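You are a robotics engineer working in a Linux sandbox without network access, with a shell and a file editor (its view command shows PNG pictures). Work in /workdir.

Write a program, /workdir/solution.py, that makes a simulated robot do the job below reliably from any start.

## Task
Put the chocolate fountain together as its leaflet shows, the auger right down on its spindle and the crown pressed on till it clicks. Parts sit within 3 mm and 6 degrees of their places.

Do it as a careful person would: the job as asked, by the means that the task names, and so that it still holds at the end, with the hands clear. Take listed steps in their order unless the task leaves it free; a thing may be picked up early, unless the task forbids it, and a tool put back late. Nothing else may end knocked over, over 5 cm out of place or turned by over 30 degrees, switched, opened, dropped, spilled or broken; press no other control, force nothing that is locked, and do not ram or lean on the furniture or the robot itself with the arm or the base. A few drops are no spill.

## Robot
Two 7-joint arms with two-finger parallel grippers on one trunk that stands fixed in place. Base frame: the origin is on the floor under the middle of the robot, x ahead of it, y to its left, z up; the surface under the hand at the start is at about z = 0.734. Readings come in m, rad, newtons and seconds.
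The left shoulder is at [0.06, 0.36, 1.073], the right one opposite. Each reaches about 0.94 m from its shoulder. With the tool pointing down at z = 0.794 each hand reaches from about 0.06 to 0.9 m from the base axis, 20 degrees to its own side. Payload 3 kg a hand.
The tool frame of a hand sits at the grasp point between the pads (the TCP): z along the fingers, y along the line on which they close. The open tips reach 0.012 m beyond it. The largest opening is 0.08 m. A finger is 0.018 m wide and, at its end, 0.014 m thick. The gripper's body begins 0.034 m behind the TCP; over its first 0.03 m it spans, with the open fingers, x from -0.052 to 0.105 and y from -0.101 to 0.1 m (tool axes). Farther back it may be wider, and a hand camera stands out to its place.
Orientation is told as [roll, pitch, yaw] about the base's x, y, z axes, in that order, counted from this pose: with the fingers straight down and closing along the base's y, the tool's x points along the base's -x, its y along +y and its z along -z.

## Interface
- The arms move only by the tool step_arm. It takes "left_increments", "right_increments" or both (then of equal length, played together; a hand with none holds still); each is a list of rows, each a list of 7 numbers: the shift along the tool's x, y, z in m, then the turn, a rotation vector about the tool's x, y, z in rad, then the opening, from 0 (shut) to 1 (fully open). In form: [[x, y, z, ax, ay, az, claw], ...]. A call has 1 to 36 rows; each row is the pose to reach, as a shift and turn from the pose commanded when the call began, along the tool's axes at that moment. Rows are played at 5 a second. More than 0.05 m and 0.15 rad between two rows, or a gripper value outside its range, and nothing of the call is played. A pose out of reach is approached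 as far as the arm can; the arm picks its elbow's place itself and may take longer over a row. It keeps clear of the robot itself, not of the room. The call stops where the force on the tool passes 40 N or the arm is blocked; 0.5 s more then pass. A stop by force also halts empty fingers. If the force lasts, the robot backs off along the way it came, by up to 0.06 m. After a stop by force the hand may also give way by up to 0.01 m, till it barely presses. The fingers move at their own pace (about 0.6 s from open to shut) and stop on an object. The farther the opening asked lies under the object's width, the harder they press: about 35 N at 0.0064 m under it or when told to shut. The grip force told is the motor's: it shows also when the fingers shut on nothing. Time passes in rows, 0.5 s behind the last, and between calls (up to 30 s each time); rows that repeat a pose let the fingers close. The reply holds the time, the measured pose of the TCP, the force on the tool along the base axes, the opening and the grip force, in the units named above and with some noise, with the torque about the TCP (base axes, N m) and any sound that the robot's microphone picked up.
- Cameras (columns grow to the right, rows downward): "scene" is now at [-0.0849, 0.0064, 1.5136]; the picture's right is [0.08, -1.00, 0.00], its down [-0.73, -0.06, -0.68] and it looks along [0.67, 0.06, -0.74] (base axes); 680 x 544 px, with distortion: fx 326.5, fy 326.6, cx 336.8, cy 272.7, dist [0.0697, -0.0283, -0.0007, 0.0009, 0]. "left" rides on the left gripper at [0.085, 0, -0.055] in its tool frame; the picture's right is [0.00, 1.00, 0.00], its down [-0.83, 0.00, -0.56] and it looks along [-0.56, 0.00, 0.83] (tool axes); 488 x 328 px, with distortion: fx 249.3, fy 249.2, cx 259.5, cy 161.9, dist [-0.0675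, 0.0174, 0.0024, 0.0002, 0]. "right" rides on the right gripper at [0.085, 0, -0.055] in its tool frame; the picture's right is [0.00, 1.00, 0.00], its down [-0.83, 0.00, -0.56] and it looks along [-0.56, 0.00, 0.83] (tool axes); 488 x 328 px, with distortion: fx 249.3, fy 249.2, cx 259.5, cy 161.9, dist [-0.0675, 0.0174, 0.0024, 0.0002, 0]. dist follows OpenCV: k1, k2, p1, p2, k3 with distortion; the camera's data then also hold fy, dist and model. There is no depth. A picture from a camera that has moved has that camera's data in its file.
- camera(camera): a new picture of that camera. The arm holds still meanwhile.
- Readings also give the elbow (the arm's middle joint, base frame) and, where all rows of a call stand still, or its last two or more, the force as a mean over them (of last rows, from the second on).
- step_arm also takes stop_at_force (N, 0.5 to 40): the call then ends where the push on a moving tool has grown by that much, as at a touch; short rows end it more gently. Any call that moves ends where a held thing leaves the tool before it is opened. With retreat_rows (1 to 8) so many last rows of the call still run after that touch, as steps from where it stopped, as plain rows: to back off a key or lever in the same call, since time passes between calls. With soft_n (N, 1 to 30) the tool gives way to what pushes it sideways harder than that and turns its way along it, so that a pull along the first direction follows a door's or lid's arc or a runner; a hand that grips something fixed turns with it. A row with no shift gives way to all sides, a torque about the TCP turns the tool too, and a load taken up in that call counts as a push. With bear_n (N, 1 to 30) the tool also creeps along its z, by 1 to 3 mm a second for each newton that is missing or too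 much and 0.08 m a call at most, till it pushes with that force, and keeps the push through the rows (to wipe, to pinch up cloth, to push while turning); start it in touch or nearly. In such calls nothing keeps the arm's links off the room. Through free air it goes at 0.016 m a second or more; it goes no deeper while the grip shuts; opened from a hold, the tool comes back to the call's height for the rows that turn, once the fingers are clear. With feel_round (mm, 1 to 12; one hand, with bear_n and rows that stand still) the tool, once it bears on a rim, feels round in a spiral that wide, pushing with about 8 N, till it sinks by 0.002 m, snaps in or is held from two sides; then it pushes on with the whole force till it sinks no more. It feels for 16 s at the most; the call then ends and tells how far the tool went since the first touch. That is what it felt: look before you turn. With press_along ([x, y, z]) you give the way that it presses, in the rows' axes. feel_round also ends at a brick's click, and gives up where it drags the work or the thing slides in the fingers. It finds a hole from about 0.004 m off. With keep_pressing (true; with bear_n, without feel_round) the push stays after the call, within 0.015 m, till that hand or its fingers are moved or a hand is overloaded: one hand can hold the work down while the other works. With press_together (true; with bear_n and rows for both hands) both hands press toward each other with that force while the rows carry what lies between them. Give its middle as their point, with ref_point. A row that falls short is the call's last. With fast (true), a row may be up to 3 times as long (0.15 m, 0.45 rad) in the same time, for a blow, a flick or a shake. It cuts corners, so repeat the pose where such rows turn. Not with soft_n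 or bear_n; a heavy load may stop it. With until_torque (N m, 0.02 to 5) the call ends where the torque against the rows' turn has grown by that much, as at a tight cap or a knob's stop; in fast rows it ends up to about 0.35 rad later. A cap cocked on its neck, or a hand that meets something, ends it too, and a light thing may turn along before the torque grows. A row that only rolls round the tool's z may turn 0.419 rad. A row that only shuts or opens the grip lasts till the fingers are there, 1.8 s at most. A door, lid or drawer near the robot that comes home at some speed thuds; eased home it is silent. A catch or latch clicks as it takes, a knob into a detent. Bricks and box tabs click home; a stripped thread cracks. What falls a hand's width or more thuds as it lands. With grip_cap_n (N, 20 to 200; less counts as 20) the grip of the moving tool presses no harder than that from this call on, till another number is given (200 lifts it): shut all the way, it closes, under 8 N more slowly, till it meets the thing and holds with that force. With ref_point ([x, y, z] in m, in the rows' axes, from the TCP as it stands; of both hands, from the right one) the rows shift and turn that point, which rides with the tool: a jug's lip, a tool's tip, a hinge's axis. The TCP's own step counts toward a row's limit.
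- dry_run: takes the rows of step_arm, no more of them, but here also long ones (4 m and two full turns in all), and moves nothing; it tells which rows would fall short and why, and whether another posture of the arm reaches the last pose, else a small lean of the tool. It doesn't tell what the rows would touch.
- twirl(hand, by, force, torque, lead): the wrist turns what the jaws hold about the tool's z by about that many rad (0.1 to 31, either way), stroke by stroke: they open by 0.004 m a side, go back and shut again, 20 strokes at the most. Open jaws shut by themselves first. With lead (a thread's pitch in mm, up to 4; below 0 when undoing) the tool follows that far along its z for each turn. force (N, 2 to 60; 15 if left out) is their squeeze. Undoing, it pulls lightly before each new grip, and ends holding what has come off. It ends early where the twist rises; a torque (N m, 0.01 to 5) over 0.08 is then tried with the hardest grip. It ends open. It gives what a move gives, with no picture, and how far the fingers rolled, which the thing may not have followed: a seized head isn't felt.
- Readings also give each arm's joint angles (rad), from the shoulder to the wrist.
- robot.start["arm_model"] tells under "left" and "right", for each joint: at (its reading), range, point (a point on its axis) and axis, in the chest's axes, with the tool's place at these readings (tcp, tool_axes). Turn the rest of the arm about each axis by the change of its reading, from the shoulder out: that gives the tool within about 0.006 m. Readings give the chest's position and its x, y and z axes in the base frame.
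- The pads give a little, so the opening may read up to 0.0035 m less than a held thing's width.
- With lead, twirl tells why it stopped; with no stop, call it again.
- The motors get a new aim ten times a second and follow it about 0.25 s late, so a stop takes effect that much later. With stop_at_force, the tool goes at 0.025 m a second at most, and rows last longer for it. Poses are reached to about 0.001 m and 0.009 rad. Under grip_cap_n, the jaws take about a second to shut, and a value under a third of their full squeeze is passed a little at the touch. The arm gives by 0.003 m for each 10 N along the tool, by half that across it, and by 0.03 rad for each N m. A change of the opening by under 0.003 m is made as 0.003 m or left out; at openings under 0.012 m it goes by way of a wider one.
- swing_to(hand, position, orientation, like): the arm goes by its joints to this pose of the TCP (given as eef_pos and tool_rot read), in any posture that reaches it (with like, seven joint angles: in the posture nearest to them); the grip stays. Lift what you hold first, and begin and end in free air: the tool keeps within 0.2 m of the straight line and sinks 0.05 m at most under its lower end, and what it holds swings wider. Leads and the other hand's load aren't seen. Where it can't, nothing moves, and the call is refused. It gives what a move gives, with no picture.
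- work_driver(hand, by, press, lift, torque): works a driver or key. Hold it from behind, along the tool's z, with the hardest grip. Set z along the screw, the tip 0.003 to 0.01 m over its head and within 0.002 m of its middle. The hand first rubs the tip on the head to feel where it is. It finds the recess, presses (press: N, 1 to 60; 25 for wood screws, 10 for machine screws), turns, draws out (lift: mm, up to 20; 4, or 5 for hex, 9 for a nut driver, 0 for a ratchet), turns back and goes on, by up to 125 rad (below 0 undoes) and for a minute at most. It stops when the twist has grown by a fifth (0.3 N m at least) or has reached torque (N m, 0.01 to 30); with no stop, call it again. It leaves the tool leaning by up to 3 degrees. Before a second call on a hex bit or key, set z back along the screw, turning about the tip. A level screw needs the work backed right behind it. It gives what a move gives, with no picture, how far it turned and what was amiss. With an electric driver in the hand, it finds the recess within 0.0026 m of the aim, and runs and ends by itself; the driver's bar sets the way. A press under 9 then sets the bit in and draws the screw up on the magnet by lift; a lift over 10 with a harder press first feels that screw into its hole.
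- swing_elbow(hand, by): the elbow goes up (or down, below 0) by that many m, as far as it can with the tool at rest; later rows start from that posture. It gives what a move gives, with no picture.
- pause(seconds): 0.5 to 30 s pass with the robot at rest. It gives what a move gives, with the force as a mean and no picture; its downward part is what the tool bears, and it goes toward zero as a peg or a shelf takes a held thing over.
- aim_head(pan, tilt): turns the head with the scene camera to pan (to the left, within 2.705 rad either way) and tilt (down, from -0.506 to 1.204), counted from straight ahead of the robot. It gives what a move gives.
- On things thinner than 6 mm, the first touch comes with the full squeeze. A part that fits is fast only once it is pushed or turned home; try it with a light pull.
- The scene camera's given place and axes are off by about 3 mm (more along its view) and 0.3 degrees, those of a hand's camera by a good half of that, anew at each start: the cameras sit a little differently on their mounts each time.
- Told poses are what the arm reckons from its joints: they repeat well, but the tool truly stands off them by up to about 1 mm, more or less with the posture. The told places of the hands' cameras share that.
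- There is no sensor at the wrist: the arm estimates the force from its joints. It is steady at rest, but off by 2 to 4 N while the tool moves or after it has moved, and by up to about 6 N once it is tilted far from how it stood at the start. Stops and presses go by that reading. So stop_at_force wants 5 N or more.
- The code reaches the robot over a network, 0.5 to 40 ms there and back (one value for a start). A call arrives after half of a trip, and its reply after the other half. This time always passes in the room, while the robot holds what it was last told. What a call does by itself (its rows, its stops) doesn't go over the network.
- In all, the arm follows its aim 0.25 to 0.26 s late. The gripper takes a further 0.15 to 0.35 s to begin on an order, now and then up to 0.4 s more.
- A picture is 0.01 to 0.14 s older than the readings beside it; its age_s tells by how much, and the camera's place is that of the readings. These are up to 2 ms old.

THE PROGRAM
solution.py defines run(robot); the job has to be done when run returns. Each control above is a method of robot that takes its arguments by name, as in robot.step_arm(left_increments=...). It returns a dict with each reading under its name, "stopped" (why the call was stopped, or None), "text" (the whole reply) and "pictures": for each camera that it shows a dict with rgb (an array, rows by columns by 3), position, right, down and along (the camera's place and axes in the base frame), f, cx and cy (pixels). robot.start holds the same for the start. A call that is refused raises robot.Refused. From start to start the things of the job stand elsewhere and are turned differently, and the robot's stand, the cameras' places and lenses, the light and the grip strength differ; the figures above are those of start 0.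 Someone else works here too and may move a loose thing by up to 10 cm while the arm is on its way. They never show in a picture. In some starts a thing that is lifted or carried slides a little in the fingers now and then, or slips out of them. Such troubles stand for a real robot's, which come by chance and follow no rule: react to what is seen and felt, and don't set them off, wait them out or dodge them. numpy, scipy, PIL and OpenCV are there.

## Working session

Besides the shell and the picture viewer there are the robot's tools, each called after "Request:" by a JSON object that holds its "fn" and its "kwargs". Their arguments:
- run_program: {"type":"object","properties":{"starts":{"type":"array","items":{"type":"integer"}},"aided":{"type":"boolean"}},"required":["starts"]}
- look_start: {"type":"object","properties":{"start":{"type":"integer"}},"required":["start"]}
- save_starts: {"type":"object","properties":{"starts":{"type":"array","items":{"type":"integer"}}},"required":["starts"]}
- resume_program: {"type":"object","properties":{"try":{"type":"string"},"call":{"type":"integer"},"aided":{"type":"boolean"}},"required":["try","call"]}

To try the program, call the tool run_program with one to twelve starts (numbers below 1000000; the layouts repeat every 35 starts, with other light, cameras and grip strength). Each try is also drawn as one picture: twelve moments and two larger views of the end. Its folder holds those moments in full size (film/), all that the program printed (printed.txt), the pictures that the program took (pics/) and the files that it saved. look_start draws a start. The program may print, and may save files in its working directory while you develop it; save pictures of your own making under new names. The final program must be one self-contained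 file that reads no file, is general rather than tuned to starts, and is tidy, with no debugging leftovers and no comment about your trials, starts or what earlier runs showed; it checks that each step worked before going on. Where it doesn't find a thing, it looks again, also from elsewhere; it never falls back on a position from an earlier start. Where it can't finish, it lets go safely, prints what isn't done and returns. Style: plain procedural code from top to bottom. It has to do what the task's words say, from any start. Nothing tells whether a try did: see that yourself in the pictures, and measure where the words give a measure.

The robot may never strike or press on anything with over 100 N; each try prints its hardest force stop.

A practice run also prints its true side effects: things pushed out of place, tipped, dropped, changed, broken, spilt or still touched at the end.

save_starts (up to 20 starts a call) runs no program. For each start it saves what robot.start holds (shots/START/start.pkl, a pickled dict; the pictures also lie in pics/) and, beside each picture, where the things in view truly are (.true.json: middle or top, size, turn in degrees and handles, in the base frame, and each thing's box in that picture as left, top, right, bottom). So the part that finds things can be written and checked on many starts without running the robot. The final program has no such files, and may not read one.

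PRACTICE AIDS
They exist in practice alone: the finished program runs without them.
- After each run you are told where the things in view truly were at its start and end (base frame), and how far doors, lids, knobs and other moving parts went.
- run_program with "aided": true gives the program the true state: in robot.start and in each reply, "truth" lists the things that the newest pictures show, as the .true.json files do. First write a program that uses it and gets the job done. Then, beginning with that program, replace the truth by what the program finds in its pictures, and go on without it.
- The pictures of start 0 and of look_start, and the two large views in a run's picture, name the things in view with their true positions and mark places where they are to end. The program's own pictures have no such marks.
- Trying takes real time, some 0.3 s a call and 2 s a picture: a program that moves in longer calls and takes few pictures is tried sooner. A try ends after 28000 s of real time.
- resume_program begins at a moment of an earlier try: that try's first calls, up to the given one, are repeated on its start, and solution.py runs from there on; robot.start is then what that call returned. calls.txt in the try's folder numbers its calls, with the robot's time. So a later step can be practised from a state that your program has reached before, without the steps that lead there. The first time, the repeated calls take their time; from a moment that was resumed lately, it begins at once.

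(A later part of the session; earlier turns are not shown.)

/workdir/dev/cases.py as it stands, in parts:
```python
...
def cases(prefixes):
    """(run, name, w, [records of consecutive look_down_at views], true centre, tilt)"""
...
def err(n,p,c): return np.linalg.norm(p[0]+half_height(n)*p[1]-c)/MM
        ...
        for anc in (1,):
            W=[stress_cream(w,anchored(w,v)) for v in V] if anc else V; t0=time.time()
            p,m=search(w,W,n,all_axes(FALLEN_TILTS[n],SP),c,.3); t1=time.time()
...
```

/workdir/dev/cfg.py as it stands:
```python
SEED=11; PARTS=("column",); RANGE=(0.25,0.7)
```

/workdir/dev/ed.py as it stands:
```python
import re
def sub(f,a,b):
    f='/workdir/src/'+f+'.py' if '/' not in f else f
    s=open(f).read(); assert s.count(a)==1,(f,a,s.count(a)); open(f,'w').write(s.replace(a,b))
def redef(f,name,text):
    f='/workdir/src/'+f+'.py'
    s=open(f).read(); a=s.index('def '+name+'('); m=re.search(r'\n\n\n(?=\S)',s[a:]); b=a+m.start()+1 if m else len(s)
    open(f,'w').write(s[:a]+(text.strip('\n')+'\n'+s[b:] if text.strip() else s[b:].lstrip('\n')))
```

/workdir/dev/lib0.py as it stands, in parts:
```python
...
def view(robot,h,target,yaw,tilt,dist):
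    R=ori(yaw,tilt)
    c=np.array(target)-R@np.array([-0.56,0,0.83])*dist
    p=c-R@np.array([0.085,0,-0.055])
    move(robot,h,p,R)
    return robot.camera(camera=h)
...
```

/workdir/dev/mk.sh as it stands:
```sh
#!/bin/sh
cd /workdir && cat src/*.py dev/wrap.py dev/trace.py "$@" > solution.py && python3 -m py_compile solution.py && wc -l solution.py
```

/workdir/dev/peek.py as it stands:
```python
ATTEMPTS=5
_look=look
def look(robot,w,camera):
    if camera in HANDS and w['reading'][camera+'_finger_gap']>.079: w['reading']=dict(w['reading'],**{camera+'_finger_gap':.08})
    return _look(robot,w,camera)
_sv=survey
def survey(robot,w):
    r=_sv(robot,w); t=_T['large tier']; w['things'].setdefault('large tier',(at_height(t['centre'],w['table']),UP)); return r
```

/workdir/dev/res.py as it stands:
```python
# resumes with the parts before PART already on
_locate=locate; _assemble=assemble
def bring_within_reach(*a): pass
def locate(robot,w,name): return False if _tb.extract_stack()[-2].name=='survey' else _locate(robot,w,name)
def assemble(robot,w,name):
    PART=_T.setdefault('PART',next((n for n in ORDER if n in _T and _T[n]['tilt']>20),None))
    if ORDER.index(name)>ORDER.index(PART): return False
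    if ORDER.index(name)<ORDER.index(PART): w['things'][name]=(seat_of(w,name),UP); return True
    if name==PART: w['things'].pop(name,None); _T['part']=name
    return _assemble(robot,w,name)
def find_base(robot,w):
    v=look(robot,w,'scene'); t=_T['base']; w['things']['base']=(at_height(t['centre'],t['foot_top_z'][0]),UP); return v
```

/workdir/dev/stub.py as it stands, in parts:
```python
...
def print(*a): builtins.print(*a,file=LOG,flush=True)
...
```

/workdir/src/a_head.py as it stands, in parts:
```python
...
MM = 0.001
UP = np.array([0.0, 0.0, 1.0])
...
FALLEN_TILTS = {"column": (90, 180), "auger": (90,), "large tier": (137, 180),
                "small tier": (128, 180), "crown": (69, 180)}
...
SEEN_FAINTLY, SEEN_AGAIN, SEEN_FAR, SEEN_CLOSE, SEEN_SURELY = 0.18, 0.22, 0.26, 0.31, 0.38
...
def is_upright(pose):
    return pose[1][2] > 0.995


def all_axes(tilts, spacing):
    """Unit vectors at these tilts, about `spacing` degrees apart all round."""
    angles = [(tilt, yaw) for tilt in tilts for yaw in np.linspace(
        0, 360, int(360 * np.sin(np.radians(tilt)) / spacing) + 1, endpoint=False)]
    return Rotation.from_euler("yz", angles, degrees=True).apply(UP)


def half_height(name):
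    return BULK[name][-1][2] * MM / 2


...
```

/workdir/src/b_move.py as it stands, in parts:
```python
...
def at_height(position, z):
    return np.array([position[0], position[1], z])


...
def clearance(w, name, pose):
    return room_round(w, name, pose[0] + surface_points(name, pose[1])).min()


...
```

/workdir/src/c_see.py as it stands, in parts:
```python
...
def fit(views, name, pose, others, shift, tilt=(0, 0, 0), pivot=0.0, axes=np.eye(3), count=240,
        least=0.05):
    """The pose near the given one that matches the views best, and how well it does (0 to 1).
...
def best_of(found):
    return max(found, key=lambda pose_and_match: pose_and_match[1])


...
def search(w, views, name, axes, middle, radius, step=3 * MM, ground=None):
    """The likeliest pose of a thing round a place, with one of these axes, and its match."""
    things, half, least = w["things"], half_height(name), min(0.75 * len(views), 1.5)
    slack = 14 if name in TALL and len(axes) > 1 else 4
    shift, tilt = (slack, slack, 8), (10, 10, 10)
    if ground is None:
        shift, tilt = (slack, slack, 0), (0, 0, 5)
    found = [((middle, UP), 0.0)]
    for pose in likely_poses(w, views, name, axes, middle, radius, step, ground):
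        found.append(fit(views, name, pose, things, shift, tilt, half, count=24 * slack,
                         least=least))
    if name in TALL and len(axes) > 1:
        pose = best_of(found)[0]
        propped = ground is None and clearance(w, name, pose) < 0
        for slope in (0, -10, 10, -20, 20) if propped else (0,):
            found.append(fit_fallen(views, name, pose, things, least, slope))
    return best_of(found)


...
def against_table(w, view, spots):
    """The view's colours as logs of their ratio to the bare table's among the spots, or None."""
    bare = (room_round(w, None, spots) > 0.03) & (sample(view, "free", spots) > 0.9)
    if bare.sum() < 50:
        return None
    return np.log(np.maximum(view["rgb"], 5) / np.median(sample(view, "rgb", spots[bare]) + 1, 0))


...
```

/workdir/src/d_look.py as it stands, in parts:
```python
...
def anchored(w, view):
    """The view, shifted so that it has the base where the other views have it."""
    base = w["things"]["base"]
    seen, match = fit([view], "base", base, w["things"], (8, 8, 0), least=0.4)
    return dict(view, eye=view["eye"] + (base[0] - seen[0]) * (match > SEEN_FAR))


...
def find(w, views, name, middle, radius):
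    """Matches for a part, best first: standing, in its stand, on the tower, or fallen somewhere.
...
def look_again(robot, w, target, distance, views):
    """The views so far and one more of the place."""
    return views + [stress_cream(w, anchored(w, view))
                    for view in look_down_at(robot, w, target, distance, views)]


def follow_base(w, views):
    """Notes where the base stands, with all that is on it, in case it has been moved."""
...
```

```bash
cd /workdir && cat > /tmp/e.py <<'EOF'
import sys; sys.path.insert(0,'dev')
from ed import *
redef('c_see','stress_cream','''
def stress_colours(w, view):
    """The view, with edges counting less where nothing is steel grey, or creamy like the auger."""
    ratio = against_table(w, view, w["table spots"])
    if ratio is None:
        return view
    red, green, blue = cv2.split(cv2.GaussianBlur(ratio, (0, 0), 1.5))
    cream = np.clip((red - blue) / 0.08, 0, 1) * np.clip(green / 0.2 + 1.5, 0, 1)
    grey = np.float32(np.abs(red - blue) < 0.3)
    cream, grey = (cv2.dilate(cv2.erode(colour, np.ones((3, 3))), np.ones((size, size)))[..., None]
                   for colour, size in ((cream, 25), (grey, 13)))
    return dict(view, tints=view["tints"] * (1 + cream) / 2, edges=view["edges"] * (1 + grey) / 2)
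''')
sub('d_look','stress_cream','stress_colours')
redef('d_look','locate','''
def check_closely(robot, w, views, name, pose):
    """The pose and match of a likely find, after a closer view and, if in doubt, yet another.

    It has to show in the last view alone, and counts less where a hand has missed it before.
    """
    place = pose[0] + half_height(name) * pose[1]
    views = look_again(robot, w, place, 0.35, views)
    pose, match = find(w, views, name, place, 0.03)[0]
    if SEEN_AGAIN < match < SEEN_SURELY and not is_upright(pose):
        views = look_again(robot, w, place, 0.35, views)
    alone = fit(views[-1:], name, pose, w["things"], (3, 3, 0), least=0.25)[1]
    misses = sum(sought == name and np.linalg.norm(spot - place) < 0.12
                 for sought, spot in w["not there"])
    return pose, min(match, 1.6 * alone) - 0.05 * misses


def locate(robot, w, name):
    """Looks for a part where it was last, then round the base. True if the part was found."""
    base = w["things"]["base"][0]
    last = at_height(w["things"].pop(name, (base, UP))[0], w["table"])
    side = np.cross(UP, w["leaflet"][1])
    checked = [(None, SEEN_AGAIN)]
    for middle in [last] + [base + aside * side for aside in (0.2, -0.2, 0, 0.42, -0.42)]:
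        views = look_again(robot, w, middle, 0.45, look_again(robot, w, middle, 0.45, []))
        if not views:
            continue
        follow_base(w, views)
        for pose, match in find(w, views, name, middle, 0.3)[:2]:
            if match > SEEN_FAINTLY and best_of(checked)[1] < SEEN_FAR:
                checked.append(check_closely(robot, w, views, name, pose))
        if best_of(checked)[1] > SEEN_FAR:
            break
    if best_of(checked)[0]:
        w["things"][name] = best_of(checked)[0]
    return name in w["things"]
''')
sub('c_see','clearance(w, name, pose) < 0\n','clearance(w, name, pose) < 10 * MM\n')
EOF
python3 /tmp/e.py; sed -i 's/stress_cream/stress_colours/' dev/*.py; cat > dev/y5.py <<'EOF'
from cases import *
o=[]
for tag,n,w,V,c,tilt in cases(sys.argv[1:]):
    if n=='auger' or c[2]-w['table']>.045 or tilt<20: continue
    W=[anchored(w,v) for v in V]
    p,m=search(w,W,n,all_axes(FALLEN_TILTS[n],6),c,.03); q,k=search(w,[stress_colours(w,v) for v in W],n,all_axes(FALLEN_TILTS[n],6),c,.03)
    o.append(f"{n[:3]}{tilt} {m:.2f}/{err(n,p,c):.0f}>{k:.2f}/{err(n,q,c):.0f}")
print('; '.join(o))
EOF
timeout 570 python3 dev/y5.py 042_start7[239] 016 018 021_start79; sh dev/mk.sh dev/res.py dev/peek.py
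```

```text
col90 0.38/2>0.38/2; col90 0.47/10>0.47/10; col90 0.33/20>0.33/20; col90 0.34/1>0.34/1; cro180 0.50/1>0.50/1; cro69 0.10/54>0.10/54; col90 0.39/7>0.39/7; col90 0.34/9>0.34/9; col90 0.38/2>0.38/2; col90 0.39/1>0.39/1; col71 0.34/5>0.34/5
1721 solution.py
```

Request:
{"fn": "resume_program", "kwargs": {"try": "042_start79", "call": 27, "aided": true}}

```text
start 79: the program ran to its end; ended at 376 s after 116 calls; force stops 0; side effects: none; picture: runs/045_start79/film.png
truly, at the start (base frame, m): fountain base middle [0.738, 0.092, 0.77], turned 99.0 degrees; fountain column middle [0.567, 0.291, 0.791], turned 177.0 degrees; fountain auger middle [0.57, -0.001, 0.814], turned -56.0 degrees; large fountain tier middle [0.725, 0.332, 0.74], turned -154.0 degrees; small fountain tier middle [0.794, -0.101, 0.738], turned -67.0 degrees; fountain crown middle [0.684, -0.13, 0.732], turned -109.0 degrees; auger stand middle [0.57, -0.001, 0.744], turned -56.0 degrees
truly, at the end (base frame, m): fountain base middle [0.738, 0.092, 0.77], turned 99.0 degrees; fountain column middle [0.739, 0.091, 0.857], turned -60.0 degrees; fountain auger middle [0.57, -0.001, 0.814], turned -56.0 degrees; large fountain tier middle [0.732, 0.337, 0.74], turned -155.0 degrees; small fountain tier middle [0.794, -0.101, 0.738], turned -67.0 degrees; fountain crown middle [0.684, -0.13, 0.732], turned -109.0 degrees
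Not done: these parts are not on the fountain: auger, large tier, small tier, crown
```

```bash
cd /workdir && grep -E "find|PLAN set|fit locate|!reach|assemble column (T|F)" runs/045_start79/log.txt | tr -s ' ' | sed -E 's/true tilt.*//;s/column //;s/\(3, 3, 0\) (m \S+).*/\1/' | cut -c1-60 | head -26
```

```text
 pic 0 scene find_base
! find m 0.28 tilt 90.1 err [ -20.2 -466.8 -18.5] 
! find m 0.27 tilt 102.7 err [ 83.3 -473.7 24.8] 
! find m 0.13 tilt 161.8 err [ 122.4 -253. 125.8] 
! find m 0.25 tilt 89.7 err [ 4.2 -15.6 -20. ] 
! find m 0.24 tilt 71.4 err [ 5.9 -7.8 2.9] 
! find m 0.23 tilt 89.4 err [ 186.3 -559.9 -18.3] 
! find m 0.12 tilt 89.6 err [ 186.5 -560. -18.7] 
! find m 0.29 tilt 90.0 err [ 3.2 10. -18.8] 
! find m 0.29 tilt 71.1 err [-0.6 0.9 0.6] 
PLAN set_aside left grip 118 lean -40 cost 2.9 [-0.1 0.8 0. 
! find m 0.36 tilt 0.0 err [-0. 0.8 2.2] 
! find m 0.31 tilt 0.0 err [0.4 1. 2.2] 
 assemble True
```

```bash
cd /workdir && cat > /tmp/e.py <<'EOF'
import sys; sys.path.insert(0,'dev')
from ed import *
sub('d_look','if SEEN_AGAIN < match < SEEN_SURELY and not is_upright(pose):','if name == "column" and not is_upright(pose) and SEEN_AGAIN < match < SEEN_SURELY:')
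sub('d_look','''    """The pose and match of a likely find, after a closer view and, if in doubt, yet another.

    It has to show in the last view alone, and counts less where a hand has missed it before.
''','''    """The pose and match of a likely find, with a closer view from elsewhere.

    It has to show in the last view alone, and counts less where a hand has missed it before.
    A lying column gets one more view, since any straight edge resembles its side.
''')
EOF
python3 /tmp/e.py; echo 'SEED=21; PARTS=("column","column","auger","large tier","small tier","crown","crown"); RANGE=(0.2,0.8)' > dev/cfg.py; sh dev/mk.sh dev/cfg.py dev/drop.py; cat src/*.py | awk 'length>100{print FNR": "length}'
```

```text
1720 solution.py
```

Request:
{"fn": "run_program", "kwargs": {"starts": [71,75,78,82,84,85,88,90,94,98], "aided": true}}

```text
start 71: the program ran to its end; ended at 359 s after 216 calls; force stops 0; side effects: none; picture: runs/046_start71/film.png
truly, at the start (base frame, m): fountain base middle [0.663, 0.092, 0.775], turned -109.0 degrees; fountain column middle [0.597, 0.257, 0.796], turned -123.0 degrees; fountain auger middle [0.585, -0.064, 0.819], turned -117.0 degrees; large fountain tier middle [0.799, 0.329, 0.745], turned -174.0 degrees; small fountain tier middle [0.71, -0.101, 0.743], turned -3.0 degrees; fountain crown middle [0.487, -0.131, 0.737], turned 169.0 degrees; auger stand middle [0.585, -0.064, 0.749], turned -117.0 degrees
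truly, at the end (base frame, m): fountain base middle [0.663, 0.092, 0.775], turned -109.0 degrees; fountain column middle [0.662, 0.092, 0.862], turned -137.0 degrees; fountain auger middle [0.663, 0.092, 0.877], turned -102.0 degrees; large fountain tier middle [0.662, 0.092, 0.844], turned 140.0 degrees; small fountain tier middle [0.662, 0.092, 0.891], turned -3.0 degrees; fountain crown middle [0.662, 0.092, 0.931], turned -176.0 degrees
The fountain is put together.

start 75: the program ran to its end; ended at 369 s after 91 calls; force stops 0; side effects: fountain column on the floor; picture: runs/046_start75/film.png
truly, at the start (base frame, m): fountain base middle [0.705, 0.084, 0.771], turned 63.0 degrees; fountain column middle [0.588, 0.203, 0.792], turned -147.0 degrees; fountain auger middle [0.479, 0.126, 0.815], turned -131.0 degrees; large fountain tier middle [0.911, 0.332, 0.741], turned -19.0 degrees; small fountain tier middle [0.622, -0.075, 0.739], turned 67.0 degrees; fountain crown middle [0.496, -0.037, 0.733], turned -178.0 degrees; auger stand middle [0.479, 0.126, 0.744], turned -131.0 degrees
truly, at the end (base frame, m): fountain base middle [0.705, 0.084, 0.771], turned 63.0 degrees; fountain column middle [0.453, 0.279, 0.014], turned 69.0 degrees; fountain auger middle [0.479, 0.126, 0.815], turned -131.0 degrees; large fountain tier middle [0.911, 0.332, 0.741], turned -19.0 degrees; small fountain tier middle [0.622, -0.075, 0.739], turned 67.0 degrees; fountain crown middle [0.496, -0.037, 0.733], turned -178.0 degrees
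Not done: these parts are not on the fountain: column, auger, large tier, small tier, crown

start 78: the program ran to its end; ended at 311 s after 196 calls; force stops 0; side effects: none; picture: runs/046_start78/film.png
truly, at the start (base frame, m): fountain base middle [0.651, -0.008, 0.772], turned -132.0 degrees; fountain column middle [0.387, 0.053, 0.793], turned -56.0 degrees; fountain auger middle [0.432, -0.039, 0.816], turned -150.0 degrees; large fountain tier middle [0.767, 0.187, 0.742], turned 56.0 degrees; small fountain tier middle [0.516, -0.173, 0.741], turned 3.0 degrees; fountain crown middle [0.382, -0.125, 0.734], turned 163.0 degrees; fountain leaflet middle [0.798, -0.176, 0.856], turned -135.0 degrees; auger stand middle [0.432, -0.039, 0.746], turned -150.0 degrees
truly, at the end (base frame, m): fountain base middle [0.651, -0.008, 0.772], turned -132.0 degrees; fountain column middle [0.65, -0.008, 0.859], turned -71.0 degrees; fountain auger middle [0.651, -0.008, 0.874], turned -134.0 degrees; large fountain tier middle [0.65, -0.008, 0.842], turned 26.0 degrees; small fountain tier middle [0.65, -0.008, 0.888], turned 20.0 degrees; fountain crown middle [0.65, -0.008, 0.928], turned -174.0 degrees
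The fountain is put together.

start 82: the program ran to its end; ended at 275 s after 177 calls; force stops 0; side effects: none; picture: runs/046_start82/film.png
truly, at the start (base frame, m): fountain base middle [0.746, 0.112, 0.777], turned -63.0 degrees; fountain column middle [0.586, 0.054, 0.798], turned 45.0 degrees; fountain auger middle [0.675, -0.079, 0.821], turned -88.0 degrees; large fountain tier middle [0.562, 0.231, 0.747], turned 43.0 degrees; small fountain tier middle [0.828, -0.042, 0.745], turned 37.0 degrees; fountain crown middle [0.761, -0.146, 0.739], turned 169.0 degrees; auger stand middle [0.675, -0.079, 0.75], turned -88.0 degrees
truly, at the end (base frame, m): fountain base middle [0.746, 0.112, 0.777], turned -63.0 degrees; fountain column middle [0.747, 0.112, 0.864], turned 60.0 degrees; fountain auger middle [0.746, 0.112, 0.879], turned -74.0 degrees; large fountain tier middle [0.747, 0.112, 0.846], turned 43.0 degrees; small fountain tier middle [0.747, 0.112, 0.893], turned 52.0 degrees; fountain crown middle [0.747, 0.112, 0.933], turned 162.0 degrees
The fountain is put together.

start 84: the program ran to its end; ended at 481 s after 301 calls; force stops 0; side effects: none; picture: runs/046_start84/film.png
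truly, at the start (base frame, m): fountain base middle [0.647, 0.121, 0.782], turned 100.0 degrees; fountain column middle [0.452, 0.022, 0.803], turned -119.0 degrees; fountain auger middle [0.454, -0.084, 0.826], turned -98.0 degrees; large fountain tier middle [0.619, 0.355, 0.752], turned -172.0 degrees; small fountain tier middle [0.662, -0.09, 0.75], turned 139.0 degrees; fountain crown middle [0.491, -0.194, 0.744], turned 90.0 degrees; auger stand middle [0.454, -0.084, 0.756], turned -98.0 degrees; fountain leaflet middle [0.902, 0.063, 0.866], turned -85.0 degrees
truly, at the end (base frame, m): fountain base middle [0.647, 0.121, 0.782], turned 100.0 degrees; fountain column middle [0.647, 0.121, 0.869], turned -105.0 degrees; fountain auger middle [0.647, 0.121, 0.884], turned -68.0 degrees; large fountain tier middle [0.647, 0.122, 0.851], turned -140.0 degrees; small fountain tier middle [0.648, 0.121, 0.898], turned 124.0 degrees; fountain crown middle [0.647, 0.121, 0.938], turned -119.0 degrees
The fountain is put together.

start 85: the program ran to its end; ended at 87 s after 59 calls; force stops 0; side effects: none; picture: runs/046_start85/film.png
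truly, at the start (base frame, m): fountain base middle [0.612, 0.175, 0.769], turned -39.0 degrees; fountain column middle [0.782, 0.081, 0.79], turned 156.0 degrees; fountain auger middle [0.505, 0.048, 0.813], turned -106.0 degrees; large fountain tier middle [0.834, 0.292, 0.739], turned 33.0 degrees; small fountain tier middle [0.692, -0.057, 0.737], turned -162.0 degrees; fountain crown middle [0.575, -0.013, 0.731], turned 30.0 degrees; auger stand middle [0.505, 0.048, 0.743], turned -106.0 degrees
truly, at the end (base frame, m): fountain base middle [0.612, 0.175, 0.769], turned -39.0 degrees; fountain column middle [0.612, 0.175, 0.856], turned 150.0 degrees; fountain auger middle [0.505, 0.048, 0.813], turned -106.0 degrees; large fountain tier middle [0.834, 0.292, 0.739], turned 33.0 degrees; small fountain tier middle [0.692, -0.057, 0.737], turned -162.0 degrees; fountain crown middle [0.575, -0.013, 0.731], turned 30.0 degrees
Not done: these parts are not on the fountain: auger, large tier, small tier, crown

start 88: the program ran to its end; ended at 701 s after 358 calls; force stops 0; side effects: none; picture: runs/046_start88/film.png
truly, at the start (base frame, m): fountain base middle [0.703, 0.084, 0.783], turned -131.0 degrees; fountain column middle [0.635, 0.23, 0.804], turned -167.0 degrees; fountain auger middle [0.494, 0.1, 0.827], turned -130.0 degrees; large fountain tier middle [0.815, 0.332, 0.753], turned 9.0 degrees; small fountain tier middle [0.696, -0.111, 0.751], turned -34.0 degrees; fountain crown middle [0.576, -0.171, 0.745], turned -22.0 degrees; auger stand middle [0.494, 0.1, 0.757], turned -130.0 degrees; fountain leaflet middle [0.909, -0.141, 0.867], turned -123.0 degrees
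truly, at the end (base frame, m): fountain base middle [0.703, 0.084, 0.783], turned -131.0 degrees; fountain column middle [0.703, 0.083, 0.87], turned 178.0 degrees; fountain auger middle [0.703, 0.084, 0.885], turned -116.0 degrees; large fountain tier middle [0.703, 0.083, 0.852], turned -21.0 degrees; small fountain tier middle [0.703, 0.084, 0.899], turned -1.0 degrees; fountain crown middle [0.576, -0.171, 0.745], turned -22.0 degrees
Not done: these parts are not on the fountain: crown

start 90: the program ran to its end; ended at 177 s after 92 calls; force stops 0; side effects: none; picture: runs/046_start90/film.png
truly, at the start (base frame, m): fountain base middle [0.665, 0.036, 0.776], turned -169.0 degrees; fountain column middle [0.69, 0.246, 0.797], turned 113.0 degrees; fountain auger middle [0.475, -0.045, 0.82], turned -94.0 degrees; large fountain tier middle [0.856, 0.157, 0.746], turned -25.0 degrees; small fountain tier middle [0.563, -0.137, 0.744], turned -12.0 degrees; fountain crown middle [0.504, -0.237, 0.738], turned 63.0 degrees; auger stand middle [0.475, -0.045, 0.749], turned -94.0 degrees; fountain leaflet middle [0.877, -0.16, 0.86], turned -132.0 degrees
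truly, at the end (base frame, m): fountain base middle [0.665, 0.036, 0.776], turned -169.0 degrees; fountain column middle [0.665, 0.036, 0.863], turned 98.0 degrees; fountain auger middle [0.664, 0.036, 0.878], turned -54.0 degrees; large fountain tier middle [0.856, 0.157, 0.746], turned -25.0 degrees; small fountain tier middle [0.563, -0.137, 0.744], turned -12.0 degrees; fountain crown middle [0.504, -0.237, 0.738], turned 63.0 degrees
Not done: these parts are not on the fountain: large tier, small tier, crown

start 94: the program ran to its end; ended at 902 s after 441 calls; force stops 0; side effects: none; picture: runs/046_start94/film.png
truly, at the start (base frame, m): fountain base middle [0.686, 0.015, 0.784], turned -131.0 degrees; fountain column middle [0.541, 0.114, 0.805], turned -23.0 degrees; fountain auger middle [0.521, -0.043, 0.828], turned -171.0 degrees; large fountain tier middle [0.828, 0.151, 0.754], turned 147.0 degrees; small fountain tier middle [0.565, -0.204, 0.752], turned 51.0 degrees; fountain crown middle [0.445, -0.11, 0.746], turned 18.0 degrees; auger stand middle [0.521, -0.043, 0.757], turned -171.0 degrees; fountain leaflet middle [0.819, -0.246, 0.867], turned -138.0 degrees
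truly, at the end (base frame, m): fountain base middle [0.686, 0.015, 0.784], turned -131.0 degrees; fountain column middle [0.686, 0.015, 0.871], turned -38.0 degrees; fountain auger middle [0.652, -0.208, 0.747], turned 151.0 degrees; large fountain tier middle [0.828, 0.151, 0.754], turned 147.0 degrees; small fountain tier middle [0.597, -0.124, 0.752], turned 48.0 degrees; fountain crown middle [0.445, -0.11, 0.746], turned 18.0 degrees
Not done: these parts are not on the fountain: auger, large tier, small tier, crown

start 98: the program ran to its end; ended at 173 s after 112 calls; force stops 0; side effects: none; picture: runs/046_start98/film.png
truly, at the start (base frame, m): fountain base middle [0.729, 0.093, 0.787], turned -30.0 degrees; fountain column middle [0.708, 0.336, 0.808], turned 58.0 degrees; fountain auger middle [0.497, 0.016, 0.831], turned -133.0 degrees; large fountain tier middle [0.877, 0.249, 0.757], turned 93.0 degrees; small fountain tier middle [0.597, -0.033, 0.755], turned -153.0 degrees; fountain crown middle [0.446, -0.07, 0.749], turned 136.0 degrees; auger stand middle [0.497, 0.016, 0.761], turned -133.0 degrees
truly, at the end (base frame, m): fountain base middle [0.729, 0.093, 0.787], turned -30.0 degrees; fountain column middle [0.729, 0.093, 0.874], turned 44.0 degrees; fountain auger middle [0.729, 0.093, 0.889], turned -157.0 degrees; large fountain tier middle [0.877, 0.249, 0.757], turned 93.0 degrees; small fountain tier middle [0.597, -0.033, 0.755], turned -153.0 degrees; fountain crown middle [0.446, -0.07, 0.749], turned 136.0 degrees
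Not done: these parts are not on the fountain: large tier, small tier, crown
```

```bash
cd /workdir && for d in runs/046*; do echo $d $(grep -h DROP $d/log.txt) finds $(grep -c '!  find' $d/log.txt) $(grep -h '!  find' $d/log.txt | head -1 | grep -o 'true tilt.*') $(grep -hE "assemble .* (True|False)|Error" $d/log.txt | tail -1); done
```

```text
runs/046_start71 !DROP crown h 65 r 185 finds 6 true tilt 0 r 246 z 11 assemble crown True
runs/046_start75 !DROP column h 122 r 88 finds 15 true tilt 90 r 319 z -707 !assemble column False
runs/046_start78 !DROP crown h 51 r 195 finds 4 true tilt 0 r 143 z 18 assemble crown True
runs/046_start82 !DROP crown h 167 r 112 finds 2 true tilt 0 r 126 z 11 assemble crown True
runs/046_start84 !DROP crown h 192 r 146 finds 12 true tilt 0 r 219 z 70 assemble crown True
runs/046_start85 !DROP column h 122 r 134 finds 2 true tilt 0 r 132 z 70 assemble column True
runs/046_start88 !DROP small tier h 154 r 106 finds 18 true tilt 180 r 143 z 17 assemble small tier True
runs/046_start90 !DROP auger h 231 r 128 finds 2 true tilt 0 r 127 z 85 assemble auger True
runs/046_start94 !DROP auger h 229 r 97 finds 42 true tilt 90 r 198 z 12 !assemble auger False
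runs/046_start98 !DROP auger h 230 r 184 finds 4 true tilt 0 r 181 z 85 assemble auger True
```

```bash
cd /workdir && ls && wc -l src/*.py && cat dev/mk.sh && ls runs 2>/dev/null | tail -20
```

```text
__pycache__
dev
pics
runs
shots
solution.py
src
src_v1
src_v2
src_v3
start0
summ.py
  200 src/a_head.py
  528 src/b_move.py
  342 src/c_see.py
  186 src/d_look.py
  380 src/e_task.py
 1636 total
#!/bin/sh
cd /workdir && cat src/*.py dev/wrap.py dev/trace.py "$@" > solution.py && python3 -m py_compile solution.py && wc -l solution.py
042_start77
042_start79
042_start80
042_start81
042_start83
042_start87
042_start99
043_start79
044_start79
045_start79
046_start71
046_start75
046_start78
046_start82
046_start84
046_start85
046_start88
046_start90
046_start94
046_start98
```

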